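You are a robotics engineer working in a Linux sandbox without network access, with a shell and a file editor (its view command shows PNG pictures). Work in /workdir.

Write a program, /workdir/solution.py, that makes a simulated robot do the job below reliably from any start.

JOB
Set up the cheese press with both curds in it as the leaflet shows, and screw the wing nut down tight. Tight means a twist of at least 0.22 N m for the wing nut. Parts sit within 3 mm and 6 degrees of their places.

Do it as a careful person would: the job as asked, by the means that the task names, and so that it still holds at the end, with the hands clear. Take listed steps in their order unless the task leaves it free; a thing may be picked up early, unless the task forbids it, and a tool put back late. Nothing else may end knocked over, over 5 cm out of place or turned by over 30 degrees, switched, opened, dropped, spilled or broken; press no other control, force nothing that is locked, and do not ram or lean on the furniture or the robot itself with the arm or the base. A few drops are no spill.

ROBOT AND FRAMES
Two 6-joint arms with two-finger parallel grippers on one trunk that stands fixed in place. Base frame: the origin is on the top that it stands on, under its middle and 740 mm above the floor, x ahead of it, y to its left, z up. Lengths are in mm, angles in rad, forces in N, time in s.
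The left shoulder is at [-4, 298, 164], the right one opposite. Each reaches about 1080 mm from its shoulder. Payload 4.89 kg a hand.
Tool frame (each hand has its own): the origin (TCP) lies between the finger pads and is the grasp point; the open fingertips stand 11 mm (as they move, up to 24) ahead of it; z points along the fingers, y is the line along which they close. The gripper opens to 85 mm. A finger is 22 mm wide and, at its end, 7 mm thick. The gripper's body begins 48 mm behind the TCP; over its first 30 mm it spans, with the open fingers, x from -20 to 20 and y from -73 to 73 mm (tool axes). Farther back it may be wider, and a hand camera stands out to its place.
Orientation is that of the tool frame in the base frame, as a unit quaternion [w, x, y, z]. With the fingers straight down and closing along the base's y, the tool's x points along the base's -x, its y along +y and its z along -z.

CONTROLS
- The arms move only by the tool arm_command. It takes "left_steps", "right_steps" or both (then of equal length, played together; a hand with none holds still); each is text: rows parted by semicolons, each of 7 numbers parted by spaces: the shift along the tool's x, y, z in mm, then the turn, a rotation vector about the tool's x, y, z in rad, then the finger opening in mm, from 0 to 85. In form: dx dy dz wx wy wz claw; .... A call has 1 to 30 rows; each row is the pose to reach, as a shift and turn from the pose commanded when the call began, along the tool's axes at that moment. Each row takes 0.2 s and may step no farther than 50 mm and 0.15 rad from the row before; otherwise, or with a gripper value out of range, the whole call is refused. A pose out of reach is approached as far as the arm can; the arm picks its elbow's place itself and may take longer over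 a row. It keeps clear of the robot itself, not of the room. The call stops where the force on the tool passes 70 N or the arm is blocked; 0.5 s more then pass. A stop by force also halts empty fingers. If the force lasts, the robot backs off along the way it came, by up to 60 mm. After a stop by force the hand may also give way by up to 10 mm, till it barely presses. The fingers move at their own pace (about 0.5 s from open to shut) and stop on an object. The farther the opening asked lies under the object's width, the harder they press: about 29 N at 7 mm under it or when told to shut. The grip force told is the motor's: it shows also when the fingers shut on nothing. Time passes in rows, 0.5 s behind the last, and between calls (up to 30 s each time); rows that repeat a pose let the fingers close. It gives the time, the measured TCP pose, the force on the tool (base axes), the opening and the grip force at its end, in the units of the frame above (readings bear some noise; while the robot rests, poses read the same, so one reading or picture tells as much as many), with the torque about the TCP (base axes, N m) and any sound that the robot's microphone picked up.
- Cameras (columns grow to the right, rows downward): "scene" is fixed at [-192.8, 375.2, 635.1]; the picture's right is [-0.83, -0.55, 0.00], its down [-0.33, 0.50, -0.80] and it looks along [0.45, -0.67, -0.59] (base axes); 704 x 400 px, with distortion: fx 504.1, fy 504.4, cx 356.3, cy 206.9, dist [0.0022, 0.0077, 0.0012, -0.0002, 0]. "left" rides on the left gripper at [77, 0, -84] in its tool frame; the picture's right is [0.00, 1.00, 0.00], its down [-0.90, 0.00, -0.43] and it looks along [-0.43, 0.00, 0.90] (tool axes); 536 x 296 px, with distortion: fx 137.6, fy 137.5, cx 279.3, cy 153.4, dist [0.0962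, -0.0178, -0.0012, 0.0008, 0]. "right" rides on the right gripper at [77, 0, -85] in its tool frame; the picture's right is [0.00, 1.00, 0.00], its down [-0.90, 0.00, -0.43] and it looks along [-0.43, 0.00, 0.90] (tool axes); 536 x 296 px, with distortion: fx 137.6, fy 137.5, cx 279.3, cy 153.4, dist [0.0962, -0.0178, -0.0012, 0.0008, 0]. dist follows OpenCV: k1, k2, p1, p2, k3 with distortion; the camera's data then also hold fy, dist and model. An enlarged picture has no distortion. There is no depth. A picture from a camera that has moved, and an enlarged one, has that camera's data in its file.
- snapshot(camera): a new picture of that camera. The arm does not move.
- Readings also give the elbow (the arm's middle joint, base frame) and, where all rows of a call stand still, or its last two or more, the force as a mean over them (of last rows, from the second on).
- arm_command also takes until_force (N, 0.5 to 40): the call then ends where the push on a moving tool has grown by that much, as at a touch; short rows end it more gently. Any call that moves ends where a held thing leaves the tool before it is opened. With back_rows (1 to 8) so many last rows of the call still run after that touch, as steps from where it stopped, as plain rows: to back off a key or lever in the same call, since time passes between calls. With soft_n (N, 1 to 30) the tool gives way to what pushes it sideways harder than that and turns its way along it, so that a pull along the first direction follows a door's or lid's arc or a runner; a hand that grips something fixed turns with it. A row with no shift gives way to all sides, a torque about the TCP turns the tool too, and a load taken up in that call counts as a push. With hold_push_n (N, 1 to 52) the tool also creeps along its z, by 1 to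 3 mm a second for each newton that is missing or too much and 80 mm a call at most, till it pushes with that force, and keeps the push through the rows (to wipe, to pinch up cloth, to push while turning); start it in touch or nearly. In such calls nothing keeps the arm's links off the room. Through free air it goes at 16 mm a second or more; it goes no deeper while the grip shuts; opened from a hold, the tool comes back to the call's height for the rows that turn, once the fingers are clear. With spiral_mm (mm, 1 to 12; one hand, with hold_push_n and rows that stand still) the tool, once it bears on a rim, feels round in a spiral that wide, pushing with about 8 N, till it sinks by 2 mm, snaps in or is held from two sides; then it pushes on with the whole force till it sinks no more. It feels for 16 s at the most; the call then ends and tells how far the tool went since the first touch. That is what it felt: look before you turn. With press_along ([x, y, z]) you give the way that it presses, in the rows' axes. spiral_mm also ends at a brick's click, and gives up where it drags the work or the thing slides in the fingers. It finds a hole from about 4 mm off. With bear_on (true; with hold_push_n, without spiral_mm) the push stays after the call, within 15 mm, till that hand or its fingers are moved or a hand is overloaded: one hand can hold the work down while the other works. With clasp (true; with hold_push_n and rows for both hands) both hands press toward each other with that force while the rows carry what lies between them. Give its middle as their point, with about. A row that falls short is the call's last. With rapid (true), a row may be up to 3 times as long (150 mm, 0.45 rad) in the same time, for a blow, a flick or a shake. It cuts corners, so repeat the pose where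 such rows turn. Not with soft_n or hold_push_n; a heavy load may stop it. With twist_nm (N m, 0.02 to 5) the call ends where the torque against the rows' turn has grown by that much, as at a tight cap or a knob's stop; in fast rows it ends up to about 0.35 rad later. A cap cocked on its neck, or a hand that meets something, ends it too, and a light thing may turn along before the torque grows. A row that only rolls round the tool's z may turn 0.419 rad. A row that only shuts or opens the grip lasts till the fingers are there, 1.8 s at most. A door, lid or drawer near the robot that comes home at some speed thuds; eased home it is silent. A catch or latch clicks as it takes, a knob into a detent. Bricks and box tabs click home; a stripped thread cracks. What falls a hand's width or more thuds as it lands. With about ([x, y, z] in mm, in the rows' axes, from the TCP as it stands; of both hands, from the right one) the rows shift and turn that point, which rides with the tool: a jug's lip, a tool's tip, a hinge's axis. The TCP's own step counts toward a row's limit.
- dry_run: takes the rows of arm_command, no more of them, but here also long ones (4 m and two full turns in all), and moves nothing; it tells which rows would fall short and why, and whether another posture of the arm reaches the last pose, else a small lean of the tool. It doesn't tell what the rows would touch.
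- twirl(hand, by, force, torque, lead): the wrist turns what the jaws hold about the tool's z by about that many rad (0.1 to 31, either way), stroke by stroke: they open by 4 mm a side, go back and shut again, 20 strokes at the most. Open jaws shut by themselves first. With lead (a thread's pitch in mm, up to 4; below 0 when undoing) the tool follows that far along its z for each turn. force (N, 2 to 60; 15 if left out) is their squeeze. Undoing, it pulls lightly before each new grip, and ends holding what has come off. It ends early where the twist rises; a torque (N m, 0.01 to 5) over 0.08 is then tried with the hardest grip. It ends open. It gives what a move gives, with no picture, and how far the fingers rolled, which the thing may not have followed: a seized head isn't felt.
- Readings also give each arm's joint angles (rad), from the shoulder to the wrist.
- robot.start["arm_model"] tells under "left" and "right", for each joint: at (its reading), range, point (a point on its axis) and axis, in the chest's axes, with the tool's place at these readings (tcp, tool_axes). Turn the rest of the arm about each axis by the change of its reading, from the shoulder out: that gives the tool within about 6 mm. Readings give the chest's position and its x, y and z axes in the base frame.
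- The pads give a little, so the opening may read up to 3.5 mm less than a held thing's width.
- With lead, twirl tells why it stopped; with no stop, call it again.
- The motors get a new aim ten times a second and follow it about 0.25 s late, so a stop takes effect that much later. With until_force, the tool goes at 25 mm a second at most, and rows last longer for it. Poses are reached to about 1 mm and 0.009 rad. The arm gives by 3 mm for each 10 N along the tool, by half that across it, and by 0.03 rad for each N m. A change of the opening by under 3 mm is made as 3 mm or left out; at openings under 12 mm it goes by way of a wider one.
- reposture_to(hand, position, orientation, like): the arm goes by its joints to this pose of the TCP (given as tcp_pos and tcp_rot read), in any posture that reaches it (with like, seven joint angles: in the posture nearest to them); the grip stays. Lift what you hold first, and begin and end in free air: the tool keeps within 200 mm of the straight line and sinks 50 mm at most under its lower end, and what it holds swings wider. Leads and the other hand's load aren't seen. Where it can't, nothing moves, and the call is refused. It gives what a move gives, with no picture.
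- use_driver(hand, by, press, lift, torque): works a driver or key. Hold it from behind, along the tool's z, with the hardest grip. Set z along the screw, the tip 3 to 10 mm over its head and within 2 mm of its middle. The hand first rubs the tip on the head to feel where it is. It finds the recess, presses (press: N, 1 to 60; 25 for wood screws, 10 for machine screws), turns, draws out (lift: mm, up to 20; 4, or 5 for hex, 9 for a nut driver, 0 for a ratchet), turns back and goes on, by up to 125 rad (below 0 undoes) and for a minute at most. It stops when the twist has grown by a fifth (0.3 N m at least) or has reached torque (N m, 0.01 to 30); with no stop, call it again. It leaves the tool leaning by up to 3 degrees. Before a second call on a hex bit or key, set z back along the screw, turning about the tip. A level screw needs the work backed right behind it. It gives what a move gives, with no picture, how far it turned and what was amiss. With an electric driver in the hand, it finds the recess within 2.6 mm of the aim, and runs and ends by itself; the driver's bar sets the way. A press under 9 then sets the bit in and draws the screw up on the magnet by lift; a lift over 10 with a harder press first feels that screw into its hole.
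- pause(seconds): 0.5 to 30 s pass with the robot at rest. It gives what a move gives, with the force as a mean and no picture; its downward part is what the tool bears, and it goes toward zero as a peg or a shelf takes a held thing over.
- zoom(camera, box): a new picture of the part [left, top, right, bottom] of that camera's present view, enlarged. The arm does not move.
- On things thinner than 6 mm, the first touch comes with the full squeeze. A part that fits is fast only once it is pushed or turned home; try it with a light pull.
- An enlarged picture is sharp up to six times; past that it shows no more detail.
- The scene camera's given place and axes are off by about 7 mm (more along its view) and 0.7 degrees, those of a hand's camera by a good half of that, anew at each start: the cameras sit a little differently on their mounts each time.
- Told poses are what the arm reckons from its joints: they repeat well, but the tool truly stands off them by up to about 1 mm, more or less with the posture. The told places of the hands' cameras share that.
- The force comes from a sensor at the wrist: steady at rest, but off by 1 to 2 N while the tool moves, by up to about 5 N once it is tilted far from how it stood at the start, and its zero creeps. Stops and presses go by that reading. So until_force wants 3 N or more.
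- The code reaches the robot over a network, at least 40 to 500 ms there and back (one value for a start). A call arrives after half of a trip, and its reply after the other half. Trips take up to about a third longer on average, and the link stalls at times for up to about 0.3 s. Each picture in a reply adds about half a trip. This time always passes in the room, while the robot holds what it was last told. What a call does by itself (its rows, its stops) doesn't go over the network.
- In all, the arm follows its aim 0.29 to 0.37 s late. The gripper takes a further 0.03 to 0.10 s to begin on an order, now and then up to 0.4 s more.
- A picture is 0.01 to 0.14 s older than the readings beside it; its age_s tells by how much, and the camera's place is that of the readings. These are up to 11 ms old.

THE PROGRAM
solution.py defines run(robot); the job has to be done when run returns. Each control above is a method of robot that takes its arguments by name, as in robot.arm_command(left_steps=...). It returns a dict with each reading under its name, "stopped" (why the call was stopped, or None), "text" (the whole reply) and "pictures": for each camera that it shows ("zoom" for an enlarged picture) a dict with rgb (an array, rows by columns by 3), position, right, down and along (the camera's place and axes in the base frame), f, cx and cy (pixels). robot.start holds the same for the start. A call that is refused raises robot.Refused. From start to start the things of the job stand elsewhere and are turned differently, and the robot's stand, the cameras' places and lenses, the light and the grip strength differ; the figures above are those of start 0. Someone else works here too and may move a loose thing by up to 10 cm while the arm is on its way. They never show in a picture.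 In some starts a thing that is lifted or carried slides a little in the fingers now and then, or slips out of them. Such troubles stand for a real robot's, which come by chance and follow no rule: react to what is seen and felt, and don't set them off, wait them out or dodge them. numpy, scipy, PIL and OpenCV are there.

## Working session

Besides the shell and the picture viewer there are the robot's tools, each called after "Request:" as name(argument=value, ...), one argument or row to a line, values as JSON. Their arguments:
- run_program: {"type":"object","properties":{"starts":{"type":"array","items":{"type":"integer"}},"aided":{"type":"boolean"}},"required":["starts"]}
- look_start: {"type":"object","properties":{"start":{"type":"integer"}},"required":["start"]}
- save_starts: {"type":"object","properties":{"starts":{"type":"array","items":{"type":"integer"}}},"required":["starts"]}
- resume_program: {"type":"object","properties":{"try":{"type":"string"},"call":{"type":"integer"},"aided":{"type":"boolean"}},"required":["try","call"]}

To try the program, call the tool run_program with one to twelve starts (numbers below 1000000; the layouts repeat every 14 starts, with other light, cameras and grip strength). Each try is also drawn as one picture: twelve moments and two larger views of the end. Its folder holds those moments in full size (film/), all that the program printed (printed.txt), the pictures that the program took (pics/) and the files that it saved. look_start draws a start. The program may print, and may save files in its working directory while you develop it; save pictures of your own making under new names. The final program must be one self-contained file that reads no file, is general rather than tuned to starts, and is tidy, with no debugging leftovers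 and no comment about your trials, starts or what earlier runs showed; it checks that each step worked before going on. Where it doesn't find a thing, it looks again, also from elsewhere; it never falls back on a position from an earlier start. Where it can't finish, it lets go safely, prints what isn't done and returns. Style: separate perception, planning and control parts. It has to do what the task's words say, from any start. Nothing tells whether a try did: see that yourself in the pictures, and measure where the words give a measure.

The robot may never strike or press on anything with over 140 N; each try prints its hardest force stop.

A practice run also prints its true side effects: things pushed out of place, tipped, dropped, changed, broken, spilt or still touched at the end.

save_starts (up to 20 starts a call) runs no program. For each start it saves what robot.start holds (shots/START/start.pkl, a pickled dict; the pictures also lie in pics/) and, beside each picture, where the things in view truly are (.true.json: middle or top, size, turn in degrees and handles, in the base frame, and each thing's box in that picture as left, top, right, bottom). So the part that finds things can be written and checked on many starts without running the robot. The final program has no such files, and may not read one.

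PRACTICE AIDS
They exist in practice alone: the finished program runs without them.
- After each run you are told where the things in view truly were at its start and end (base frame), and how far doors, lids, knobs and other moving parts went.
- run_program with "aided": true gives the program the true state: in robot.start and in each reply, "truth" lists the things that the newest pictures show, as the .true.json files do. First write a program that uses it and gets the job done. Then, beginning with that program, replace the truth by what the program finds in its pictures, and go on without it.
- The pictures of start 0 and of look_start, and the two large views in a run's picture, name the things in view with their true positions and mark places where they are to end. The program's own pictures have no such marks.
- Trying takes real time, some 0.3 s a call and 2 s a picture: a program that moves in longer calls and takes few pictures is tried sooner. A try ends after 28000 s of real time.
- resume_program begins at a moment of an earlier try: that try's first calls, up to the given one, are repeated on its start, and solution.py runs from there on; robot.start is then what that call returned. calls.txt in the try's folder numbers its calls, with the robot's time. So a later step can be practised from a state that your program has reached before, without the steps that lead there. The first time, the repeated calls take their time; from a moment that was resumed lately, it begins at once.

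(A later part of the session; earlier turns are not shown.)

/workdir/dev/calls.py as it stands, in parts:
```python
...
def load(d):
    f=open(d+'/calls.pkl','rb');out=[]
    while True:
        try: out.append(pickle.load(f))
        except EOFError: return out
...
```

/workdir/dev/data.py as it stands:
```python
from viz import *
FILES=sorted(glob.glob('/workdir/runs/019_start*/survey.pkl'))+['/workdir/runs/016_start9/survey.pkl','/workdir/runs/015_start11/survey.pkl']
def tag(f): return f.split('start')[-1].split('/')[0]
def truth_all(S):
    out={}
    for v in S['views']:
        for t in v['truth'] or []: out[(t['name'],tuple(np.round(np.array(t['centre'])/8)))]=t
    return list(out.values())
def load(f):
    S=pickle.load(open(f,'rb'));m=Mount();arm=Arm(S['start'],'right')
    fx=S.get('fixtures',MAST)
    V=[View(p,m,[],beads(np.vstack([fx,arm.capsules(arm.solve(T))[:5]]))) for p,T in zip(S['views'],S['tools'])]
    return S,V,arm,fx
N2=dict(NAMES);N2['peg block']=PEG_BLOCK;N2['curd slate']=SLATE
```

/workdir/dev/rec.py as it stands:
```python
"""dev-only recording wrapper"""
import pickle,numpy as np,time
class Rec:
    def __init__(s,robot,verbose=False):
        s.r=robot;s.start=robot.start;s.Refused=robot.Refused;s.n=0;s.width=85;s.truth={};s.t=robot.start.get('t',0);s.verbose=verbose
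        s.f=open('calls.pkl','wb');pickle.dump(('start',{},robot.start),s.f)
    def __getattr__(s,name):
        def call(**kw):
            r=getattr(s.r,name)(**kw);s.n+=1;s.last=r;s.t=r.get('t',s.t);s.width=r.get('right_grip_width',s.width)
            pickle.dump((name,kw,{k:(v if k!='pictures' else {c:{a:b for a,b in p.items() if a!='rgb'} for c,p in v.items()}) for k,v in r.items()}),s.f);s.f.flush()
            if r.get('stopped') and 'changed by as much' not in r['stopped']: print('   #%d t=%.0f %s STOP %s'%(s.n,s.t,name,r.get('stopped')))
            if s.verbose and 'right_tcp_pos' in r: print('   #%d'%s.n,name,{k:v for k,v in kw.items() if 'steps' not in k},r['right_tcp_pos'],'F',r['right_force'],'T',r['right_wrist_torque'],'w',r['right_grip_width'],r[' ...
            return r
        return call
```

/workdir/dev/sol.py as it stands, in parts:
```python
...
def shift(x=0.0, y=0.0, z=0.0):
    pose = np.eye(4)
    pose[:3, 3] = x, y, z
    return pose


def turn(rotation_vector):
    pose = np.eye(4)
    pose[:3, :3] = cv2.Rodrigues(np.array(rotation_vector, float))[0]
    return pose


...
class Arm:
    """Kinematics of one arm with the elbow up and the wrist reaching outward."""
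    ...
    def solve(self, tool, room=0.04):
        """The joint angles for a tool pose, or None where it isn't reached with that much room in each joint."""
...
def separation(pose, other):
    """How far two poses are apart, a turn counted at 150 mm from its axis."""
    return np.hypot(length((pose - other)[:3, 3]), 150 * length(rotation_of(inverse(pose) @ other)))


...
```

```bash
cd /workdir; sed -n 1,340p src/s4_job.py
```

```text
# ======================================================================================
# THE JOB
# ======================================================================================

PAN_TOP = BOARD_TOP + PAN_FLOOR
CURD_TOP = PAN_TOP + MOULD_FLOOR + CURD.height
BAR_TOP = CURD_TOP + FOLLOWER_SHOULDER + BAR.height
WASHER_TOP = BAR_TOP + SPRING.height + WASHER.height
THREAD_START = ROD_TOP - 6   # the nut slips on this far before the thread takes it
SIDES = (SEAT_OFFSET, -SEAT_OFFSET)
LEAFLET = [
    Seat(PAN, 0, BOARD_TOP, ROD_TOP),
    *(Seat(MOULD, side, PAN_TOP, BOARD_TOP + 10) for side in SIDES),
    *(Seat(CURD, side, PAN_TOP + MOULD_FLOOR, PAN_TOP + MOULD.height) for side in SIDES),
    *(Seat(FOLLOWER, side, CURD_TOP, PAN_TOP + MOULD.height) for side in SIDES),
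    Seat(BAR, 0, BAR_TOP - BAR.height, ROD_TOP),
    Seat(SPRING, 0, BAR_TOP, ROD_TOP),
    Seat(WASHER, 0, BAR_TOP + SPRING.height, ROD_TOP),
    Seat(NUT, 0, THREAD_START, ROD_TOP),
]
LEEWAY = {MOULD: 0.7, CURD: 0.5, FOLLOWER: 0.0}   # how far a part may go in off the middle of its guide
# How far off the middle each part still finds its hole.
PLAY = {PAN: 1.3, MOULD: 1.5, CURD: 2.5, FOLLOWER: 1.0, BAR: 1.3, SPRING: 2.2, WASHER: 1.1, NUT: 0.9}
# Twists in N m: more than a free nut takes, what the job asks, more than the spring resists, and what is applied.
RUNNING_TWIST, TIGHT, STIFF_TWIST, AIMED_TWIST = 0.1, 0.22, 0.37, 0.48
BEARING = 12.0   # N: the push that keeps the press from turning along
ATTEMPTS = 8     # for each step

OVERHEAD = 380.0   # the hand clears all that stands on the table at this height
# Where the hand looks from: distance and bearing from the arm's foot, and its heading.
SURVEY = [(330, -60, -150), (330, -25, -120), (480, -15, -90), (580, -10, -30), (640, 0, -80), (660, 18, -20),
          (720, 42, 0), (620, 50, 0), (560, 68, 0), (480, 48, -30), (330, 70, -20), (330, 40, -50),
          (330, 10, -80), (480, 15, -30)]
SECOND_SURVEY = [(420, 0, 40), (420, 35, 100), (600, 30, 90), (640, 65, 40), (520, 80, 60), (360, 60, 30),
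                 (330, 20, -20), (330, -15, -60), (420, -35, -50), (330, -80, -110)]
# How it looks at the rod's tip: heading from the outward direction, tilt, and a shift along the tool's x.
CLOSE_LOOKS = [(-140, 0, 0), (-90, 0.4, 0), (-90, -0.5, 0), (0, 0, -70), (60, 0, 0), (90, -0.4, -40)]


def last_seat(shape):
    return [seat for seat in LEAFLET if seat.shape is shape][-1]


def seats_before(shape):
    return LEAFLET[:LEAFLET.index(last_seat(shape))]


class Missing(Trouble):
    """A part is not where it was seen before."""

    def __init__(self, part):
        super().__init__(f"the {part.shape.name} is not where it was")


class Workshop:
    """The robot at the table, with what it knows about the things on it."""

    def __init__(self, robot):
        self.robot = robot
        self.hand, self.arm, self.mount = Hand(robot, "right"), Arm(robot.start, "right"), Mount()
        self.fixtures, self.clutter = MAST, np.zeros((0, 3))
        self.press, self.props, self.loose, self.built = None, [], [], {}
        self.load, self.hold = None, None   # the held part, with its pose in the tool frame, and how it is held
        self.depth_error = 0.0
        self.overview, self.table = [], None   # the last survey's views, and the table's colour
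        self.table_corners = None

    # ---- getting about and looking ----

    @property
    def parts(self):
        return [self.press, *self.built.values(), *self.props, *self.loose] if self.press else []

    @property
    def opening(self):
        return max(self.hand.opening, self.hand.width)

    @property
    def rod_end(self):
        return Part(ROD_END, self.press.pose @ shift(z=ROD_TOP))

    def space(self, *without, ahead=(), lenience=0.0):
        """The room among the things, without some parts. The seats ahead count as amply filled."""
        low = self.clutter[:, 2] < LOW
        clouds = [part.cloud for part in self.parts if part not in without]
        clouds += [apply(self.press.pose, 1.1 * apply(seat.home(np.eye(4)), seat.shape.cloud)) for seat in ahead]
        solid = np.vstack([self.clutter[~low], *clouds])
        return Space(self.arm, self.fixtures, self.table_corners, solid, self.clutter[low], lenience)

    def screens(self, target):
        return [part.screen for part in self.parts if part is not target and flat_gap(part.pose, target.pose) < 200
                and not (target.shape is ROD_END and part is self.press)]

    def travel(self, *goals):
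        """Go to the first of the goals to which there is a way."""
        for goal in goals:
            legs = self.space().route(self.hand.aim, goal, self.opening, self.load)
            if legs:
                return self.hand.move(*legs)
            log("no route", self.hand.aim[:3, 3], goal[:3, 3])
        raise Trouble("there is no free way for the arm")

    def look(self, part=None, margin=8.0):
        """A view of the part, or of all that lies ahead of the fingers."""
        points = None
        if part:
            low, high = part.shape.solid.bounds
            points = apply(part.pose, list(itertools.product(*zip(low - margin, high + margin))))
        picture = self.hand.picture(points)
        screens = [(gripper(round(self.hand.width))[2], self.hand.pose)]
        centres, radii = beads(np.vstack([self.fixtures, self.arm.capsules(self.hand.joints)[:5]]))
        if self.load:
            screens.append((self.load.shape.solid, self.hand.pose @ self.load.pose))
        if part:
            eye = np.array(picture["position"])
            nearer = length(centres - eye) - radii < length(part.middle - eye)
            centres, radii = centres[nearer], radii[nearer]
        elif self.load:
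            cloud = apply(self.hand.pose, self.load.cloud[::5])
            centres, radii = np.vstack([centres, cloud]), np.r_[radii, np.full(len(cloud), 8.0)]
        return View(picture, self.mount, screens, (centres, radii))

    def clear_the_view(self):
        """Raise both hands and turn the left arm out of the way."""
        hand, arm = Hand(self.robot, "left"), Arm(self.robot.start, "left")
        for each in (self.hand, hand):
            each.move([shift(z=max(OVERHEAD - each.aim[2, 3], 0)) @ each.aim])
        hand.move(arm.sweep(hand.aim, tool_down([500, 820, OVERHEAD + 120], 0.5)))
        self.fixtures = np.vstack([MAST, arm.capsules(hand.joints) + [0, 0, 0, 0, 0, 0, ARM_BERTH]])

    def survey(self, stations):
        views = []
        for distance, bearing, heading in stations:
            position = apply(placed(self.arm.foot * [1, 1, 0], np.radians(bearing)), [distance, 0, OVERHEAD])
            station = tool_down(position, np.radians(heading))
            if self.hand.aim[2, 3] < OVERHEAD - 5:
                self.travel(station)
            else:
                self.hand.move(self.arm.sweep(self.hand.aim, station))
            views.append(self.look())
        return views

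    def take_stock(self):
        """Find the press and all parts that are still to go on it, from more places if one is missing."""
        self.overview = []
        for stations, least in ((SURVEY, FOUND), (SECOND_SURVEY, 0.8 * FOUND)):
            self.overview += self.survey(stations)
            if self.table is None:
                self.table = table_colour(self.overview)
                Scan(self.overview, self.table).calibrate()
            missing = self.sort_out(Scan(self.overview, self.table, least))
            if not missing:
                return
        if PRESS in missing:
            raise Trouble("the press base was not found")

    def sort_out(self, scan):
        """Take over what the scan shows. Returns the shapes that it doesn't show."""
        pose = scan.find_press(self.press and self.press.pose, self.built.values())
        if pose is None:
            return [PRESS]
        self.press = self.press or Part(PRESS, pose)
        self.move_press(pose @ inverse(self.press.pose))
        self.props, self.loose, self.table_corners, missing = [], [], scan.corners, []
        for shape in (SLATE, PEG_BLOCK):
            self.props += scan.find(shape, 1, self.parts)
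        seats = [seat for seat in LEAFLET if seat not in self.built]
        held = collections.Counter([self.load.shape] if self.load else [])
        for shape, count in (collections.Counter(seat.shape for seat in seats) - held).items():
            next_up = shape is seats[0].shape and not self.load
            found = scan.find(shape, count, self.parts, [seats[0].home(pose)] if next_up else [])
            self.loose += found
            missing += [shape] * (count - len(found))
        self.clutter = scan.clutter(self.parts, np.vstack([self.fixtures, self.arm.capsules(self.hand.joints)[:1]]))
        log("stock", [(p.shape.name, p.middle.round().tolist(), round(np.degrees(lean_of(p.pose)))) for p in self.parts], missing)
        return missing

    def calibrate_camera(self):
        """Look at the rod's tip from all round, and find from that and the survey how the camera sits."""
        tip, close = self.rod_end, []
        outward = np.arctan2(*(tip.middle - self.arm.foot)[1::-1])
        for heading, tilt, aside in CLOSE_LOOKS:
            tool = tool_down(tip.pose[:3, 3], outward + np.radians(heading), tilt) @ shift(aside, 0, -60)
            if np.isfinite(self.space().discomfort([tool], self.opening)):
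                self.travel(tool)
                close.append(self.look(tip, 15))
                self.refit(self.rod_end, close[-1:], 2.5)
        large = [part for part in self.parts if part.shape in (PRESS, PAN, MOULD) and abs(part.pose[2, 3]) < 3]
        sightings = [(part, self.overview, on_table(part.shape)) for part in large]
        quality = calibrate(self.mount, [*sightings, (tip, close, on_table(ROD_END))])
        log("mount", self.mount.error[:3, 3], rotation_of(self.mount.error) * 1000, quality, len(close), tip.pose[:3, 3], self.press.pose[:3, 3])

    def refit(self, part, views, reach, tilt=0.0):
        """Fit a part to the views, letting it be off by about reach mm."""
        shape, screens = part.shape, self.screens(part)
        spin = 0.2 if shape is NUT or part.tipped else reach / shape.radius * bool(shape.period)
        slack = [reach, reach, min(reach, 1.5), tilt, tilt, spin]
        pose, quality = best_fit(shape, likely_poses(part), views, slack, screens=screens)
        log("refit", part.shape.name, len(views), (pose - part.pose)[:3, 3], np.degrees(wrapped(yaw_of(pose) - yaw_of(part.pose))), np.degrees(lean_of(pose)), quality, show=(views, part.shape, pose, self.screens(part)))
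        for wider in (10, 20):
            if quality < 0.5 and part in self.loose:
                rough, _ = fit(shape, part.pose, views, [wider, wider, *slack[2:]], screens=screens)
                far, better = fit(shape, rough, views, slack, screens=screens)
                if better > quality + 0.15:
                    pose, quality = far, better
        if quality < FOUND:
            raise Missing(part)
        part.pose, part.match = pose, quality
        if shape is MOULD and part in self.loose:
            part.pose = right_way_up(part, views, screens)

    def inspect(self, part, tool, through=False, tilt=0.0, margin=8.0):
        """Measure a part from two places near the tool pose. Returns the views."""
        views = []
        for pose in vantages(self.space(), tool, self.opening, self.load, part, self.screens(part), through):
            self.travel(pose, tool)
            views.append(self.look(part, margin))
        self.refit(part, views, 2.5, tilt)
        return views

    def check_load(self, unmoved=False):
        """Measure how the held part lies between the fingers.

        A single picture misjudges the depth a little. It shows by how much while the part is still unmoved.
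        """
        load, self.load = self.load, None
        view, tool = self.look(Part(load.shape, self.hand.pose @ load.pose), 10), self.hand.pose
        sight = unit(load.middle - CAMERA[:3, 3])
        expected = tool @ shift(*sight * self.depth_error * (not unmoved)) @ load.pose
        frame = tool @ shift(z=finger_reach(self.hand.width) - 6)
        sag = 0.03 if load.shape is PAN else 0.006
        shape = CURD.squeezed(self.hand.width) if load.shape is CURD else load.shape
        pose, quality = fit(shape, expected, [view], [1.0, 0.5, 1.0, sag, 0.03, 0.006], frame)
        loose = [3.5, 0.5, 3.5, sag, 0.12, 0.006]
        slid, better = fit(shape, expected, [view], loose, frame)
        if better > quality + 0.05:
            pose, quality = slid, better
        if quality < max(0.5, 0.85 * load.match):
            view = self.look(Part(load.shape, expected), 10 + load.shape.radius * 0.7)
            changes = [np.r_[0, 0, 3, Y * angle] for angle in np.arange(-0.8, 0.9, 0.2)]
            changes += [np.r_[X * way, 0, 0, 0] for way in np.arange(-shape.radius, shape.radius, 9)]
            far, better = best_fit(shape, [nudged(expected, frame, c) for c in changes], [view], loose, frame)
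            if better > quality + 0.12:
                pose, quality = far, better
        log("slid" if separation(pose, expected) > 6 else "held", (inverse(tool) @ (pose - expected))[:3, 3], np.degrees(rotation_of(inverse(expected) @ pose)), quality)
        found = Part(load.shape, inverse(tool) @ pose if quality > 0.25 else inverse(tool) @ expected)
        if unmoved and (length(found.middle - load.middle) > 7 or quality < 0.5 * load.match):
            raise Missing(load)
        if quality < 0.45 and not self.hand.firm:
            raise Slipped(f"the {shape.name} is not between the fingers")
        if unmoved:
            self.depth_error = (found.middle - load.middle) @ sight
        self.load = Part(load.shape, shift(*-sight * self.depth_error) @ found.pose, quality)
        log("load", load.shape.name, self.load.middle - load.middle, np.degrees(rotation_of(inverse(load.pose) @ self.load.pose)), self.depth_error, quality, better, show=([view], shape, tool @ self.load.pose, []))

    def has_turned(self, grip):
        """Whether the held part no longer lies as it did when the tool's pose in its frame was grip."""
        return length(rotation_of(self.load.pose @ grip)) > 0.14

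    # ---- taking and setting down ----

    def approach(self, part, seat):
        """Come up to a loose part and measure it, and push it if need be till it can be gripped. Returns the grasp."""
        for leeway in (9, 15, 15, 20, 25, 25):
            part.pose = above_table(part)
            plans = (choose_plan(self.space(part, lenience=less), part, seat, self.press.pose) for less in (0, 2.5))
            plan = next(filter(None, plans), None)
            if plan is None:
                raise Trouble(f"the hand can't get at the {part.shape.name}")
            log(*(("grasp", part.shape.name, plan.hold, np.degrees(PI - lean_of(plan.tool)), plan.cost, plan.direct) if isinstance(plan, Grasp) else ("aside", "PUSH", part.shape.name, plan.opening, len(plan.tools), np.degrees(PI - lean_of(plan.tools[0])), part.middle, Part(part.shape, plan.outcome).middle)))
            part.pose, self.hand.opening = plan.part, plan.opening
            leaning = abs(part.pose[2, 2]) < 0.9995
            self.inspect(part, backed(plan.tools[0], STANDOFF), True, 0.05 * leaning)
            if separation(part.pose, plan.part) < leeway:
                if isinstance(plan, Grasp):
                    return plan
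                self.push(part, plan)
        raise Missing(part)

    def push(self, part, plan):
        """Make a planned stroke at the place where the part was last measured."""
        change = shift(*(part.middle - Part(part.shape, plan.part).middle)[:2])
        first, *rest = (change @ tool for tool in plan.tools)
        self.hand.move([backed(first, STANDOFF - 10)], step=15.0)
        if self.reach_in(first) and (not plan.width or self.hand.cradle(plan.width)):
            self.hand.feel(rest, 12, 5)
            part.pose = change @ plan.outcome
        self.hand.release(plan.opening)
        log("pushed", (self.hand.pose - rest[-1])[:3, 3], self.hand.force)
        self.hand.move([backed(self.hand.aim, STANDOFF)], step=10.0)

    def take(self, part, seat):
        """Pick a loose part up. Returns whether it can be seated as it is held."""
        grasp = self.approach(part, seat)
        tool = above_table(part) @ grasp.tool
        self.hand.move([backed(tool, STANDOFF - 10)], step=15.0)
        try:
            self.pick_up(part, grasp.hold, tool)
        except Trouble:
            log("no grip", (self.hand.pose - tool)[:3, 3], self.hand.width, self.hand.squeeze)
            self.load = None
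            self.hand.release(grasp.hold.opening)
            self.hand.move([backed(self.hand.aim, STANDOFF)])
            raise
        self.loose.remove(part)
        return grasp.direct

    def reach_in(self, tool):
        """Feel the open fingers on to the tool pose. True if nothing was in their way."""
        return not self.hand.feel([tool], 20) or separation(self.hand.pose, tool) < 2.5

    def skim(self, tool, hold):
        """Touch the table with the open fingers, and rise so that they just clear it as they close."""
        swing = (finger_reach(hold.width) - finger_reach(hold.opening)) * -tool[2, 2]
        if not (self.reach_in(shift(z=3) @ tool) and self.hand.feel([shift(z=-8) @ tool], 4, 3)):
            return False
        height = (self.hand.pose - tool)[2, 3] + swing + 0.7
        log("skim", height, self.hand.force)
        self.hand.move([shift(z=height) @ tool], step=4.0)
        return abs(height) < 4

    def pick_up(self, part, hold, tool):
        """Close the fingers on a part at the tool pose, lift it a little and see that it came along."""
        low = apply(tool, gripper(round(hold.width))[0].corners)[:, 2].min() < 2.2
        close = self.hand.cradle if part.shape is CURD else self.hand.grip
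        if not ((self.skim(tool, hold) if low else self.reach_in(tool)) and close(hold.width)):
            raise Missing(part)
        self.load, self.hold = replace(part, pose=inverse(self.hand.pose) @ part.pose), hold
        self.check_load(unmoved=True)
        self.hand.move([shift(z=16) @ tool], step=8.0)
        self.check_load()
        if apply(self.hand.pose, self.load.middle)[2] < part.middle[2] + 6:
            raise Slipped(f"the {part.shape.name} did not come along")

    def let_go(self):
        """Open the fingers and draw back."""
        shape, self.load = self.load.shape, None
        if shape is CURD:   # it slides straight down between fingers that only just open
```

```bash
cd /workdir; sed -n 340,680p src/s4_job.py
```

```text
        if shape is CURD:   # it slides straight down between fingers that only just open
            for opening in self.hand.opening + np.array([3.2, 6.4]):
                self.hand.release(opening)
        self.hand.release(min(self.hold.opening, self.hold.width + 12))
        self.hand.move([shift(z=30) @ self.hand.aim], step=10.0)

    def set_aside(self):
        """Put the held part on the table. Returns it."""
        shape, space = self.load.shape, self.space(ahead=seats_before(self.load.shape))
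        for _ in range(3):
            grip, held = inverse(self.load.pose), Part(shape, self.hand.pose @ self.load.pose)
            spot = free_spot(space, held, self.hold, grip, self.press.pose)
            if spot is None:
                raise Trouble(f"there is no room to set the {shape.name} down")
            log("aside", spot[:3, 3], np.degrees(lean_of(spot)))
            self.travel(shift(z=10) @ spot @ grip)
            self.check_load()
            if not self.has_turned(grip):
                break
        gap = Part(shape, self.hand.aim @ self.load.pose).underside
        self.hand.move([shift(z=min(8 - gap, 0)) @ self.hand.aim], step=15.0)
        self.hand.feel([shift(z=-11) @ self.hand.aim], 6, 3)
        self.loose.append(settled(shape, self.hand.pose @ self.load.pose))
        self.let_go()
        return self.loose[-1]

    def make_way(self, wanted):
        """Stand aside each part that keeps the hand from the wanted one, or that the growing press would shut in."""
        for part in [part for part in self.loose if part is not wanted]:
            hinders = (flat_gap(part.pose, wanted.pose) < 200 and not can_take(self.space(wanted), wanted)
                       and can_take(self.space(wanted, part), wanted))
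            shut_in = (flat_gap(part.pose, self.press.pose) < 220
                       and not can_take(self.space(part, ahead=seats_before(part.shape)), part))
            if (hinders or shut_in) and can_take(self.space(part), part):
                log("aside", part.shape.name, hinders, shut_in)
                self.take(part, last_seat(part.shape))
                self.set_aside()

    # ---- seating ----

    def move_press(self, change):
        for part in (self.press, *self.built.values()):
            part.pose = change @ part.pose

    def align_press(self, views):
        """Correct the base's pose by the same views in which a part on it was measured."""
        pose, _ = fit(PRESS, self.press.pose, views, [1, 1, 1, 0, 0, 0.005], screens=self.screens(self.press))
        self.press.pose = placed([*pose[:2, 3], self.press.pose[2, 3]], yaw_of(pose))

    def guide(self, seat):
        """The part that gives a seat beside the rod its place."""
        shape = PAN if seat.shape is MOULD else MOULD
        return next(part for s, part in self.built.items() if s.shape is shape and s.offset in (0, seat.offset))

    def home(self, seat):
        """A part's place on the press, or as near to that as its guide leaves room for."""
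        home = seat.home(self.press.pose)
        if not seat.offset:
            return home
        centre = apply(self.guide(seat).pose, X * seat.offset * (seat.shape is MOULD))[:2]
        stray = home[:2, 3] - centre
        x, y = centre + unit(stray) * min(length(stray), LEEWAY[seat.shape])
        return placed([x, y, seat.level], yaw_of(self.press.pose))

    def sight(self, seat, tool):
        """Measure the seat from near the tool pose."""
        if seat.offset:
            views = self.inspect(self.guide(seat), tool)
            if seat.shape is MOULD:
                self.align_press(views)
            return
        tip = self.rod_end
        self.inspect(tip, tool)
        self.move_press(shift(*(tip.pose - self.rod_end.pose)[:2, 3]))
        if seat.shape in (PAN, BAR):
            before = self.press.pose
            self.refit(self.press, [self.look(self.press)], 1.0)
            turned, self.press.pose = yaw_of(inverse(before) @ self.press.pose), before
            self.move_press(before @ turn(Z * turned) @ inverse(before))

    def line_up(self, seat):
        """Bring the held part to just above its seat. Returns the pose in which it is to go home."""
        shape, rise, grip = seat.shape, seat.entry - seat.level, inverse(self.load.pose)
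        planned, space = self.home(seat), self.space(lenience=2.5)
        if shape is NUT:
            target, _ = way_to_screw(space, [planned @ turn(Z * k * PI / 8) for k in range(16)], grip)
        else:
            _, target = way_to_set(space, shape, planned, seat.entry, self.hold, grip)
        if target is None:
            self.set_aside()
            raise Trouble(f"the hand has no room to seat the {shape.name}")
        self.sight(seat, shift(z=rise + 14) @ target @ grip)
        target = self.home(seat) @ inverse(planned) @ target
        self.travel(shift(z=rise + 12) @ target @ grip)
        self.check_load()
        if self.has_turned(grip):
            self.set_aside()
            raise Trouble(f"the {shape.name} turned in the fingers")
        return target

    def slide_down(self, goal):
        """Slide the held part down the rod to the tool pose goal, giving way to the side where it rubs.

        Returns by how much it gave way, or None if it stuck.
        """
        idle, way = self.hand.force, np.zeros(3)
        for _ in range(10):
            if not self.hand.feel([shift(*way) @ goal], 25):
                return way
            push = (self.hand.force - idle) * [1, 1, 0]
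            way = (self.hand.aim - goal)[:3, 3] * [1, 1, 0] + 0.5 * unit(push) * (length(push) > 0.6)
            log("rubs", (self.hand.pose - goal)[:3, 3], push, way)
            if length(way) > 4:
                break
            self.hand.move([shift(*way[:2], (self.hand.aim - goal)[2, 3] + 1) @ goal], step=4.0)
        return None

    def lower(self, seat, target):
        """Feel the held part down from just above its seat. Returns how far short of the target it stays."""
        shape, rise, grip = seat.shape, seat.entry - seat.level, inverse(self.load.pose)
        home = release_pose(shape, target, grip, seat.entry, self.hold.width)
        caught = rise > 10 and self.hand.feel([shift(z=rise - 7) @ target @ grip], 5)
        if not caught and rise > 25 and not seat.offset:
            way = self.slide_down(shift(z=12) @ home)
            caught, home = (True, home) if way is None else (False, shift(*way) @ home)
        if not caught:
            deepest = shift(z=0 if shape in (CURD, FOLLOWER) else -3) @ home
            for force in (3, 6) if shape in (NUT, MOULD) else (3,):   # a chamfer centres these under a firmer push
                if (self.hand.pose - home)[2, 3] > 1:
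                    self.hand.feel([deepest], 5, force)
        log("lowered", caught, (self.hand.pose - home)[:3, 3], self.hand.force)
        return (self.hand.pose - home)[2, 3]

    def put(self, seat):
        """Bring the held part home. Where it catches, feel round for the hole, then measure anew. Returns it."""
        shape, rise = seat.shape, seat.entry - seat.level
        for rings in (1, 2, 2):
            planned = self.line_up(seat)
            for aside in feelers(PLAY[shape], rings):
                target = shift(*aside) @ planned
                above = shift(z=rise + 4) @ target @ inverse(self.load.pose)
                self.hand.move([above], step=15.0)
                short = self.lower(seat, target)
                if short < (1 if shape is NUT else 3):
                    self.let_go()
                    self.loose.append(Part(shape, target))
                    return self.loose[-1]
                self.hand.move([above], step=8.0)
                if short < rise - 8:   # it was not the rim that held it up
                    break
            self.hand.move([shift(z=10) @ above], step=8.0)
            self.check_load()
        self.set_aside()
        raise Trouble(f"the {shape.name} did not go home")

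    def lookout(self, part):
        """A tool pose over a part of the press."""
        if flat_gap(self.hand.aim, part.pose) < 100 and self.hand.aim[2, 3] < ROD_TOP + 100:
            return shift(z=max(part.middle[2] + 45 - self.hand.aim[2, 3], 0)) @ self.hand.aim
        return tool_down([*part.middle[:2], ROD_TOP + 70], np.arctan2(*(part.middle - self.arm.foot)[1::-1]))

    def confirm(self, seat, part):
        """Look at a part from two sides, and count it as built in if it is home. True if it is."""
        self.inspect(part, self.lookout(part), tilt=min(1.5 / part.shape.radius, 0.04))
        home = self.home(seat)
        log("confirm", (part.middle - Part(part.shape, home).middle), is_home(part.shape, part.pose, home))
        if is_home(part.shape, part.pose, home):
            self.loose.remove(part)
            yaw = yaw_of(home) + wrapped(yaw_of(part.pose) - yaw_of(home), PI)
            self.built[seat] = Part(part.shape, placed([*part.middle[:2], seat.level], yaw))
        return seat in self.built

    def fetch(self, part, seat):
        """Take a loose part so that it can be seated, if need be by way of a better place."""
        self.make_way(part)
        for _ in range(4):
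            if self.take(part, seat):
                return
            part = self.set_aside()
        raise Trouble(f"the hand can't take the {part.shape.name} the right way")

    def fit_part(self, seat):
        """One step of the leaflet."""
        if self.load and self.load.shape is not seat.shape:
            self.set_aside()
        if not self.load:
            home = self.home(seat)
            parts = sorted((p for p in self.loose if p.shape is seat.shape), key=lambda p: flat_gap(p.pose, home))
            if not parts:
                raise Trouble(f"the {seat.shape.name} was not found")
            if flat_gap(parts[0].pose, home) < 15 and self.confirm(seat, parts[0]):
                return
            self.fetch(parts[0], seat)
        if not self.confirm(seat, self.put(seat)):
            raise Trouble(f"the {seat.shape.name} is not home")

    def nudge(self, seat, slide):
        """Grip a seat's mould where it stands, and slide it with its curd."""
        mould, curd = self.guide(seat), self.built[seat]
        standing = Part(MOULD, placed([*mould.pose[:2, 3], PAN_TOP]))
        grasp = next(ways_to_take(self.space(mould, curd, lenience=2.5), standing), None)
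        if grasp is None:
            return
        tool, self.hand.opening = grasp.part @ grasp.tool, grasp.hold.opening
        self.travel(backed(tool, STANDOFF - 10))
        if self.reach_in(tool) and self.hand.grip(grasp.hold.width):
            self.hand.play([slide @ self.hand.aim] * 3)
            mould.pose, curd.pose = slide @ mould.pose, slide @ curd.pose
        self.hand.release(min(grasp.hold.opening, grasp.hold.width + 12))
        self.hand.move([shift(z=30) @ self.hand.aim], step=10.0)

    def centre(self, seat):
        """A curd may lie against its mould's wall: shift the mould till both are well within their places."""
        mould, curd = self.guide(seat), self.built[seat]
        for nudges in range(4):
            views = self.inspect(curd, self.lookout(curd), margin=40)
            self.refit(mould, views, 1.0)
            self.align_press(views)
            strays = np.array([part.middle - seat.home(self.press.pose)[:3, 3] for part in (mould, curd)]) * [1, 1, 0]
            log("centre", seat.offset, *strays)
            if nudges == 3 or (length(strays) < [1.4, 1.9]).all():
                return
            self.nudge(seat, shift(*-0.6 * strays[0] - 0.4 * strays[1]))

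    # ---- screwing ----

    def stroke(self, nut, sweep, before):
        """Grip the nut and turn it by sweep, or until it is tight; the more it resists, the smaller the steps.

        before is the most twist that it has taken so far. Returns the most that it has taken now, and
        whether that is enough: either the aimed twist, or a stiff one over so long a way that the press may be turning.
        """
        hand, start, angle, sink, stiff_way = self.hand, self.hand.aim, 0.0, 0.0, 0.0
        idle_twist, idle_push = hand.torque[2], hand.force[2]
        if not hand.grip(HOLDS[NUT][0].width):
            log("regrip failed", hand.width, hand.squeeze)
            hand.release(WING_ROOM)
            raise Missing(nut)
        if before < RUNNING_TWIST:
            rows = [screwed(start, nut.pose, a) for a in np.arange(PI / 24, sweep + 0.01, PI / 24)]
            hand.play([*rows, rows[-1]], twist_nm=RUNNING_TWIST)
            angle = length(rotation_of(inverse(start) @ hand.aim))
        most = max(before, hand.torque[2] - idle_twist)
        log("stroke", np.degrees(sweep), np.degrees(angle), most, hand.pose[2, 3], hand.force, hand.width, truth=("press base", "wing nut"))
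        while angle < sweep - 0.02 and most < AIMED_TWIST and stiff_way < 0.35:
            step = 0.02 if most > 0.33 else 0.04
            angle += step
            if most > TIGHT:
                sink = np.clip(sink + np.clip(0.15 * (BEARING + idle_push - hand.force[2]), -1.2, 1.2), 0, 6)
            hand.play([shift(z=-sink) @ screwed(start, nut.pose, angle)] * 2)
            twist = hand.torque[2] - idle_twist
            most, stiff_way = max(most, twist), stiff_way + step * (twist > STIFF_TWIST)
            log("step", np.degrees(angle), twist, sink, hand.pose[2, 3], hand.force, hand.width, truth=("press base", "wing nut"))
        if most > TIGHT:
            hand.play([screwed(start, nut.pose, angle - 0.05)] * 2)
        hand.release(WING_ROOM)
        nut.pose = screwed(nut.pose, nut.pose, angle)
        return most, most >= AIMED_TWIST or stiff_way >= 0.35

    def plan_stroke(self, nut):
        """The tool pose at which the next stroke begins, and how far it can turn."""
        grip = HOLDS[NUT][0].tool(0)
        pose, sweep = way_to_screw(self.space(nut, lenience=2.5), NUT.guises(nut.pose), grip)
        if pose is None:
            raise Trouble("the hand has no room to turn the wing nut")
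        return pose @ grip, sweep

    def tighten(self):
        """Screw the nut down, stroke by stroke, until it bears on the washer and takes the twist."""
        nut, self.hand.opening = self.built[LEAFLET[-1]], WING_ROOM
        self.inspect(nut, backed(self.plan_stroke(nut)[0], STANDOFF), True)
        tool, sweep = self.plan_stroke(nut)
        self.travel(backed(tool, STANDOFF))
        if not self.reach_in(tool):
            raise Missing(nut)
        twist = RUNNING_TWIST if nut.pose[2, 3] < WASHER_TOP + 2 else 0.0
        for _ in range(40):
            twist, tight = self.stroke(nut, sweep, twist if nut.pose[2, 3] < WASHER_TOP + 3 else 0.0)
            if tight:
                break
            self.refit(nut, [self.look(nut)], 0.4)
            tool, sweep = self.plan_stroke(nut)
            self.hand.move(self.arm.sweep(self.hand.aim, tool))
        self.hand.move([shift(z=40) @ self.hand.aim], step=10.0)
        self.inspect(nut, self.lookout(nut))
        log("tight", twist, nut.pose[:3, 3])
        if not tight or nut.pose[2, 3] > WASHER_TOP + 1.5:
            raise Trouble("the wing nut is not down tight")

    # ---- getting over troubles ----

    def recover(self):
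        """Get clear, see what the hand holds, and look over the table again."""
        if not self.hand.holding:
            self.load = None
        if self.hand.aim[2, 3] < OVERHEAD - 30:
            self.hand.move([shift(z=25) @ self.hand.aim], step=8.0)
        self.take_stock()

    def persist(self, step, *arguments):
        """Do a step; when it goes wrong, look at how things stand now and try again."""
        for attempt in range(ATTEMPTS):
            try:
                if attempt or not self.press:
                    self.recover()
                return step(*arguments)
            except Trouble as trouble:
                print(f"Trouble: {trouble}.")
                log("trouble")
        raise Trouble("too many attempts went wrong")

    def stand_down(self):
        """Put down what is held and raise the hand."""
        with contextlib.suppress(Trouble):
            if self.load and self.hand.holding:
                self.set_aside()
        with contextlib.suppress(Trouble):
            self.hand.move([shift(z=max(ROD_TOP + 130 - self.hand.aim[2, 3], 0)) @ self.hand.aim], step=20.0)


def run(robot):
    workshop = Workshop(robot)
    try:
        workshop.clear_the_view()
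        workshop.persist(workshop.calibrate_camera)
        for seat in LEAFLET:
            workshop.persist(workshop.fit_part, seat)
            if seat.shape is CURD:
                workshop.persist(workshop.centre, seat)
            log("built", seat.shape.name)
        workshop.persist(workshop.tighten)
        print("The press is set up and the wing nut is tight.")
    except (Trouble, robot.Refused) as trouble:
        left = [f"putting the {seat.shape.name} on" for seat in LEAFLET if seat not in workshop.built]
        print(f"Stopped: {trouble}. Not done: {', '.join([*left, 'tightening the wing nut'])}.")
    workshop.stand_down()
```

```bash
cd /workdir/runs/037_start3; ls | head; grep -n "" calls.txt | sed -n 262,266p | cut -c1-3500; cat printed.txt | tail -20
```

```text
calls.pkl
calls.txt
film
film.png
log.txt
pics
printed.txt
solution.py
state_031_stock.pkl
state_043_mount.pkl
262:262 643.5 s arm_command
263:263 649.8 s arm_command
264:264 651.5 s arm_command
    lab(robot,sets[n],n)
    ~~~^^^^^^^^^^^^^^^^^
  File "/workdir/dev/stress.py", line 46, in lab
    w.recover();log('aside','LIES',[(p.middle.round().tolist(),round(np.degrees(lean_of(p.pose))),round(np.degrees(np.arcsin(p.pose[2,0])))) for p in w.loose if p.shape is shape])
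    ~~~~~~~~~^^
  File "/workdir/dev/sol.py", line 2185, in recover
    self.take_stock()
    ~~~~~~~~~~~~~~~^^
  File "/workdir/dev/sol.py", line 1697, in take_stock
    self.overview += self.survey(stations)
                     ~~~~~~~~~~~^^^^^^^^^^
  File "/workdir/dev/sol.py", line 1687, in survey
    self.travel(station)
    ~~~~~~~~~~~^^^^^^^^^
  File "/workdir/dev/sol.py", line 1649, in travel
    return self.hand.move(*legs)
           ~~~~~~~~~~~~~~^^^^^^^
  File "/workdir/dev/sol.py", line 1492, in move
    raise Trouble(f"the arm did not get through ({stop})")
sol.Trouble: the arm did not get through (the arm fell short)
```

```bash
cd /workdir/dev; cat calls.py; cat kin.py | head -120
```

```text
import pickle,sys,numpy as np
def load(d):
    f=open(d+'/calls.pkl','rb');out=[]
    while True:
        try: out.append(pickle.load(f))
        except EOFError: return out
if __name__=='__main__':
    C=load(sys.argv[1]);a,b=int(sys.argv[2]),int(sys.argv[3])
    for k,(n,kw,r) in list(enumerate(C))[a:b+1]:
        if 'right_tcp_pos' in r:
            rows=kw.get('right_steps','').split(';')
            print(k,n[:5],'t%.1f'%r['t'],len(rows),'last',' '.join('%.3g'%float(v) for v in rows[-1].split()),{x:y for x,y in kw.items() if 'steps' not in x} or '',r['right_tcp_pos'],'F',r['right_force'],'T',r['right_wrist_torque'],'w',r['right_grip_width'],r['right_grip_force'],(r['stopped'] or '')[:int(sys.argv[4]) if len(sys.argv)>4 else 18])
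"""offline planner test: no physics, no pictures"""
import sys,re
from drv import *
import drv
from data import FILES,tag
sol.log=lambda *a,**k: (NOTES.append(' '.join(map(fmt,a))) if a[0] in('aside','no route') or (a[0]=='grasp' and (a[3]>1 or a[2].cost)) else None)
NOTES=[]
class KHand(Hand):
    def __init__(s,arm):
        s.arm=arm;s.aim=s.pose=tool_down([480,-300,380],0);s.opening=s.width=85;s.holding=False;s.force=s.torque=np.zeros(3);s.rowsn=0
    def play(s,poses,**o):
        for p in poses:
            if s.arm.solve(p) is None: NOTES.append('UNREACH '+ps(p));break
        s.rowsn+=len(poses);s.aim=s.pose=poses[-1]
    def move(s,*legs,step=40.):
        path=[s.aim]
        for leg in legs: path+=paced(path[-1],leg,step)
        s.play(path)
    def set_fingers(s,o): s.opening=s.width=o
    def grip(s,w): s.opening=w-8;s.width=w;s.holding=True;return True
    def cradle(s,w): s.opening=s.width=w-5.3;s.holding=True;return True
    def feel(s,leg,speed,force=4.): s.play(leg);return False
class K(Workshop):
    def look(s,*a,**k): return None
    def refit(s,*a,**k): pass
    def check_load(s,**k): pass
    def skim(s,tool,hold): NOTES.append('skim');return s.reach_in(tool)
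    def take_stock(s): s.survey(SURVEY)
    def stroke(s,nut,sweep,before):
        if sweep<PI-.01: NOTES.append('sweep %.2f'%sweep)
        s.hand.play([screwed(s.hand.aim,nut.pose,sweep)]);nut.pose=screwed(nut.pose,nut.pose,sweep);return .5*(nut.pose[2,3]<WASHER_TOP),nut.pose[2,3]<WASHER_TOP
    def align_press(s,v): pass
FX=pickle.load(open('../runs/025_start10/state_103_trouble.pkl','rb'))
def make(t,seed):
    parts,clutter=LOADER(t)
    w=K.__new__(K);w.arm=Arm(FX['start'],'right');w.hand=KHand(w.arm);w.fixtures=FX['fixtures'];w.clutter=clutter;w.built={};w.load=w.hold=None;w.overview=[];w.table_corners=np.float32([[-100,-510],[690,-510],[690,330],[-100,330]])
    w.press=[p for p in parts if p.shape is PRESS][0];w.props=[p for p in parts if p.shape in(SLATE,PEG_BLOCK)];w.loose=[p for p in parts if p.shape in HOLDS]
    rs=np.random.default_rng(seed)
    if seed:
        for k in range(3):
            p=[w.press,*w.loose][rs.integers(len(w.loose)+1) if k else 0]
            if abs(p.pose[2,3])>3 or lean_of(p.pose)>.05: continue
            other=cKDTree(np.vstack([clutter]+[q.cloud for q in parts if q is not p])[:,:2])
            for _ in range(60):
                a=rs.uniform(0,2*PI);d=rs.uniform(30,100);T=shift(d*np.cos(a),d*np.sin(a))@p.pose@turn(Z*rs.uniform(-.4,.4));c=apply(T,p.shape.cloud)[:,:2]
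                if other.query(c)[0].min()>8 and length(c-[60,-420]).min()>85 and length(c).min()>70 and c[:,0].min()>20:
                    p.pose=T;NOTES.append('moved %s to %s'%(p.shape.name,T[:2,3].round()));break
    return w
def LOADER(t):
    d=pickle.load(open(f'det_{t}.pkl','rb'))
    return [Part(SH[n],p) for n,p in d[1]],d[2]
if __name__=='__main__':
  for seed in map(int,sys.argv[1].split(',')):
    for t in (sys.argv[2:] or map(tag,FILES)):
        NOTES.clear();w=make(t,seed);t0=time.time();res='ok'
        try:
            for seat in LEAFLET:
                w.fit_part(seat)
                if seat.shape is CURD:
                    n=w.hand.rowsn;w.nudge(seat,shift(.1))
                    if n==w.hand.rowsn: NOTES.append('NO NUDGE')
            w.tighten()
        except Trouble as e: res='FAIL %s: %s'%(seat.shape.name,e)
        keep=NOTES if res!='ok' else [n for n in NOTES if not n.startswith(('grasp','moved'))]
        print('layout',int(t)%14,'tag',t,'seed',seed,res,'cpu %.0f'%(time.time()-t0),'rows',w.hand.rowsn,'|',' ; '.join(re.sub(r'Hold\(.*cost=([\d.]+)\)',r'h\1',n) for n in keep[-7:]),flush=True)
```

```bash
cd /workdir/dev; cat > v1.py <<'EOF'
from drv import *
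from calls import load
C=load('../runs/037_start3')
arm=Arm(C[0][2] if 'arm_model' in C[0][2] else pickle.load(open('../runs/037_start3/state_031_stock.pkl','rb'))['start'],'right')
def P(r):
    w,x,y,z=r['right_tcp_rot'];return shift(*r['right_tcp_pos'])@turn(Rotation.from_quat([x,y,z,w]).as_rotvec())
for k in (261,262,263,264):
    n,kw,r=C[k]
    print(k,r['t'],r['right_joint angles'],r['stopped']);print(r['text'][:600])
for k in (262,263):
    n,kw,r=C[k];p0=P(C[k-1][2])
    for row in kw['right_steps'].split(';'):
        v=np.array(row.split(),float);T=p0@shift(*v[:3])@turn(v[3:6]);j=arm.solve(T,-.1)
        print(k,T[:3,3].round(),None if j is None else j.round(2))
    print('meas',P(r)[:3,3],arm.solve(P(r)).round(2), separation(T,P(r)))
print(arm.limits)
EOF
python3 v1.py
```

```text
261 636.3 [0.864, 0.524, 0.0, 1.977, 3.138, 1.92, -2.702] None
t: 636.3
left_tcp_pos: [499.5, 819.7, 499.7]
left_tcp_rot: [0.001, -0.248, 0.969, -0.001]
left_force: [0.6, -0.7, -1.0]
left_mean force: [0.71, -0.73, -0.87]
left_wrist_torque: [0.12, 0.09, 0.03]
left_grip_width: 85.2
left_grip_force: 0.0
left_joint angles: [-0.967, 0.302, 0.0, 0.815, 1.117, 1.569, -0.466]
left_elbow: [137.9, 519.9, 569.9]
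right_tcp_pos: [451.1, 117.2, 95.0]
right_tcp_rot: [-0.056, 0.926, 0.144, 0.346]
right_force: [0.1, 0.8, 0.9]
right_mean force: [-0.16, 0.78, 0.95]
right_wrist_torque: [-0.07, 0.05, -0.01]
right_grip_width: 67.7
right_grip_force: 0.1
right_joint angles: [0.8
262 643.5 [-0.29, -0.119, 0.0, 1.785, 1.988, 1.737, -0.815] None
t: 643.5
left_tcp_pos: [499.5, 819.6, 499.7]
left_tcp_rot: [0.001, -0.248, 0.969, -0.002]
left_force: [0.6, -0.7, -0.5]
left_wrist_torque: [0.11, 0.08, 0.03]
left_grip_width: 85.2
left_grip_force: 0.1
left_joint angles: [-0.967, 0.302, 0.0, 0.815, 1.115, 1.567, -0.466]
left_elbow: [137.9, 519.9, 569.9]
right_tcp_pos: [575.7, -475.3, 353.0]
right_tcp_rot: [0.093, -0.243, 0.953, -0.153]
right_force: [0.5, -0.2, 0.3]
right_wrist_torque: [0.06, 0.04, 0.03]
right_grip_width: 67.7
right_grip_force: 0.1
right_joint angles: [-0.29, -0.119, 0.0, 1.785, 1.988, 1.737, -0.815]
right_elbow: [13.9, -399.1, 
263 649.8 [-1.459, -0.435, 0.0, 1.834, 1.395, 1.569, 1.154] None
t: 649.8
left_tcp_pos: [499.5, 819.6, 499.7]
left_tcp_rot: [0.0, -0.248, 0.969, -0.001]
left_force: [0.6, -0.4, -0.9]
left_mean force: [0.72, -0.67, -0.89]
left_wrist_torque: [0.06, 0.09, 0.03]
left_grip_width: 85.2
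left_grip_force: 0.1
left_joint angles: [-0.967, 0.302, 0.0, 0.815, 1.117, 1.569, -0.466]
left_elbow: [137.9, 519.9, 569.9]
right_tcp_pos: [227.8, -709.3, 374.1]
right_tcp_rot: [-0.002, 0.965, 0.261, 0.001]
right_force: [0.3, 0.3, 0.1]
right_mean force: [0.22, 0.33, 0.07]
right_wrist_torque: [-0.04, 0.03, 0.0]
right_grip_width: 67.7
right_grip_force: 0.2
right_joint angles: [-1.459
264 651.5 [-1.346, -0.412, 0.0, 1.819, 1.435, 1.592, 0.96] None
t: 651.5
left_tcp_pos: [499.4, 819.7, 499.7]
left_tcp_rot: [0.0, -0.248, 0.969, -0.001]
left_force: [0.9, -0.8, -0.9]
left_wrist_torque: [0.11, 0.13, 0.02]
left_grip_width: 85.2
left_grip_force: 0.1
left_joint angles: [-0.967, 0.302, 0.0, 0.815, 1.117, 1.569, -0.466]
left_elbow: [137.9, 519.9, 569.9]
right_tcp_pos: [258.1, -706.5, 378.6]
right_tcp_rot: [0.012, 0.914, 0.406, -0.013]
right_force: [-0.3, 0.2, 0.1]
right_wrist_torque: [-0.04, -0.05, 0.01]
right_grip_width: 67.7
right_grip_force: 0.0
right_joint angles: [-1.346, -0.412, 0.0, 1.819, 1.435, 1.592, 0.96]
right_elbow: [29.0, -253.1, 55
262 [451. 117. 114.] [ 0.86  0.49  1.97  3.09  1.92 -2.7 ]
262 [451. 117. 151.] [ 0.86  0.41  1.95  3.    1.92 -2.7 ]
262 [451. 117. 189.] [ 0.86  0.35  1.92  2.91  1.92 -2.7 ]
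262 [451. 116. 226.] [ 0.86  0.29  1.88  2.81  1.92 -2.7 ]
262 [451. 116. 264.] [ 0.86  0.24  1.83  2.71  1.92 -2.7 ]
262 [451. 116. 301.] [ 0.86  0.2   1.78  2.62  1.92 -2.7 ]
262 [451. 116. 320.] [ 0.86  0.19  1.75  2.57  1.92 -2.7 ]
262 [462. 104. 321.] [ 0.84  0.18  1.75  2.56  1.92 -2.66]
262 [484.  79. 323.] [ 0.78  0.17  1.75  2.53  1.91 -2.57]
262 [504.  54. 325.] [ 0.73  0.15  1.75  2.5   1.9  -2.49]
262 [523.  28. 327.] [ 0.68  0.14  1.75  2.48  1.89 -2.4 ]
262 [539.   1. 328.] [ 0.63  0.12  1.75  2.45  1.88 -2.32]
262 [555. -26. 330.] [ 0.57  0.11  1.76  2.43  1.88 -2.23]
262 [568. -54. 332.] [ 0.52  0.1   1.76  2.4   1.87 -2.14]
262 [580. -82. 334.] [ 0.47  0.08  1.76  2.37  1.86 -2.06]
262 [ 590. -110.  335.] [ 0.42  0.07  1.76  2.35  1.85 -1.98]
262 [ 598. -138.  337.] [ 0.37  0.06  1.76  2.32  1.84 -1.89]
262 [ 605. -166.  338.] [ 0.32  0.04  1.76  2.29  1.84 -1.81]
262 [ 610. -195.  340.] [ 0.27  0.03  1.76  2.27  1.83 -1.72]
262 [ 614. -222.  341.] [ 0.22  0.02  1.77  2.24  1.82 -1.64]
262 [ 616. -250.  343.] [ 0.16  0.    1.77  2.22  1.81 -1.56]
262 [ 617. -277.  344.] [ 0.11 -0.01  1.77  2.19  1.8  -1.47]
262 [ 616. -304.  345.] [ 0.06 -0.02  1.77  2.17  1.8  -1.39]
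262 [ 614. -331.  347.] [ 0.01 -0.04  1.77  2.14  1.79 -1.31]
262 [ 611. -356.  348.] [-0.04 -0.05  1.78  2.12  1.78 -1.22]
262 [ 606. -381.  349.] [-0.09 -0.06  1.78  2.09  1.77 -1.14]
262 [ 600. -406.  350.] [-0.14 -0.08  1.78  2.06  1.77 -1.06]
262 [ 593. -429.  352.] [-0.18 -0.09  1.78  2.04  1.76 -0.98]
262 [ 585. -452.  353.] [-0.23 -0.1   1.78  2.01  1.75 -0.89]
262 [ 576. -474.  354.] [-0.28 -0.12  1.78  1.99  1.74 -0.81]
meas [ 575.7 -475.3  353. ] [-0.29 -0.12  1.79  1.99  1.74 -0.82] 1.821009125389836
263 [ 566. -497.  354.] [-0.34 -0.13  1.79  1.97  1.73 -0.73]
263 [ 555. -517.  355.] [-0.39 -0.14  1.79  1.94  1.72 -0.65]
263 [ 543. -536.  356.] [-0.44 -0.16  1.79  1.92  1.71 -0.57]
263 [ 531. -554.  357.] [-0.49 -0.17  1.79  1.89  1.71 -0.49]
263 [ 518. -571.  358.] [-0.53 -0.18  1.8   1.87  1.7  -0.41]
263 [ 504. -587.  358.] [-0.58 -0.2   1.8   1.84  1.69 -0.33]
263 [ 490. -603.  359.] [-0.63 -0.21  1.8   1.82  1.69 -0.25]
263 [ 475. -617.  360.] [-0.68 -0.22  1.8   1.79  1.68 -0.17]
263 [ 460. -630.  361.] [-0.73 -0.23  1.8   1.77  1.67 -0.09]
263 [ 445. -642.  362.] [-0.78 -0.25  1.81  1.74  1.67 -0.01]
263 [ 429. -653.  363.] [-0.82 -0.26  1.81  1.72  1.66  0.07]
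263 [ 414. -663.  363.] [-0.87 -0.27  1.81  1.69  1.65  0.15]
263 [ 398. -672.  364.] [-0.92 -0.28  1.81  1.67  1.65  0.23]
263 [ 382. -680.  365.] [-0.97 -0.3   1.81  1.64  1.64  0.31]
263 [ 366. -687.  366.] [-1.01 -0.31  1.82  1.62  1.63  0.39]
263 [ 350. -693.  366.] [-1.06 -0.32  1.82  1.6   1.62  0.47]
263 [ 335. -698.  367.] [-1.11 -0.34  1.82  1.57  1.62  0.55]
263 [ 320. -702.  368.] [-1.16 -0.35  1.82  1.55  1.61  0.63]
263 [ 304. -705.  369.] [-1.2  -0.36  1.82  1.52  1.6   0.71]
263 [ 289. -707.  369.] [-1.25 -0.37  1.83  1.5   1.6   0.79]
263 [ 275. -709.  370.] [-1.3  -0.39  1.83  1.47  1.59  0.87]
263 [ 261. -710.  371.] [-1.34 -0.4   1.83  1.45  1.58  0.95]
263 [ 247. -710.  371.] [-1.39 -0.41  1.83  1.43  1.58  1.03]
263 [ 234. -709.  372.] [-1.44 -0.42  1.83  1.4   1.57  1.11]
263 [ 227. -709.  372.] [-1.46 -0.43  1.83  1.39  1.57  1.15]
263 [ 227. -709.  372.] [-1.46 -0.43  1.83  1.39  1.57  1.15]
263 [ 227. -709.  372.] [-1.46 -0.43  1.83  1.39  1.57  1.15]
meas [ 227.8 -709.3  374.1] [-1.46 -0.43  1.83  1.4   1.57  1.16] 2.306633947178505
[[-2.97  2.97]
 [-1.66  1.95]
 [ 0.03  2.86]
 [-1.15  4.76]
 [-2.97  2.97]
 [-3.05  3.05]]
```

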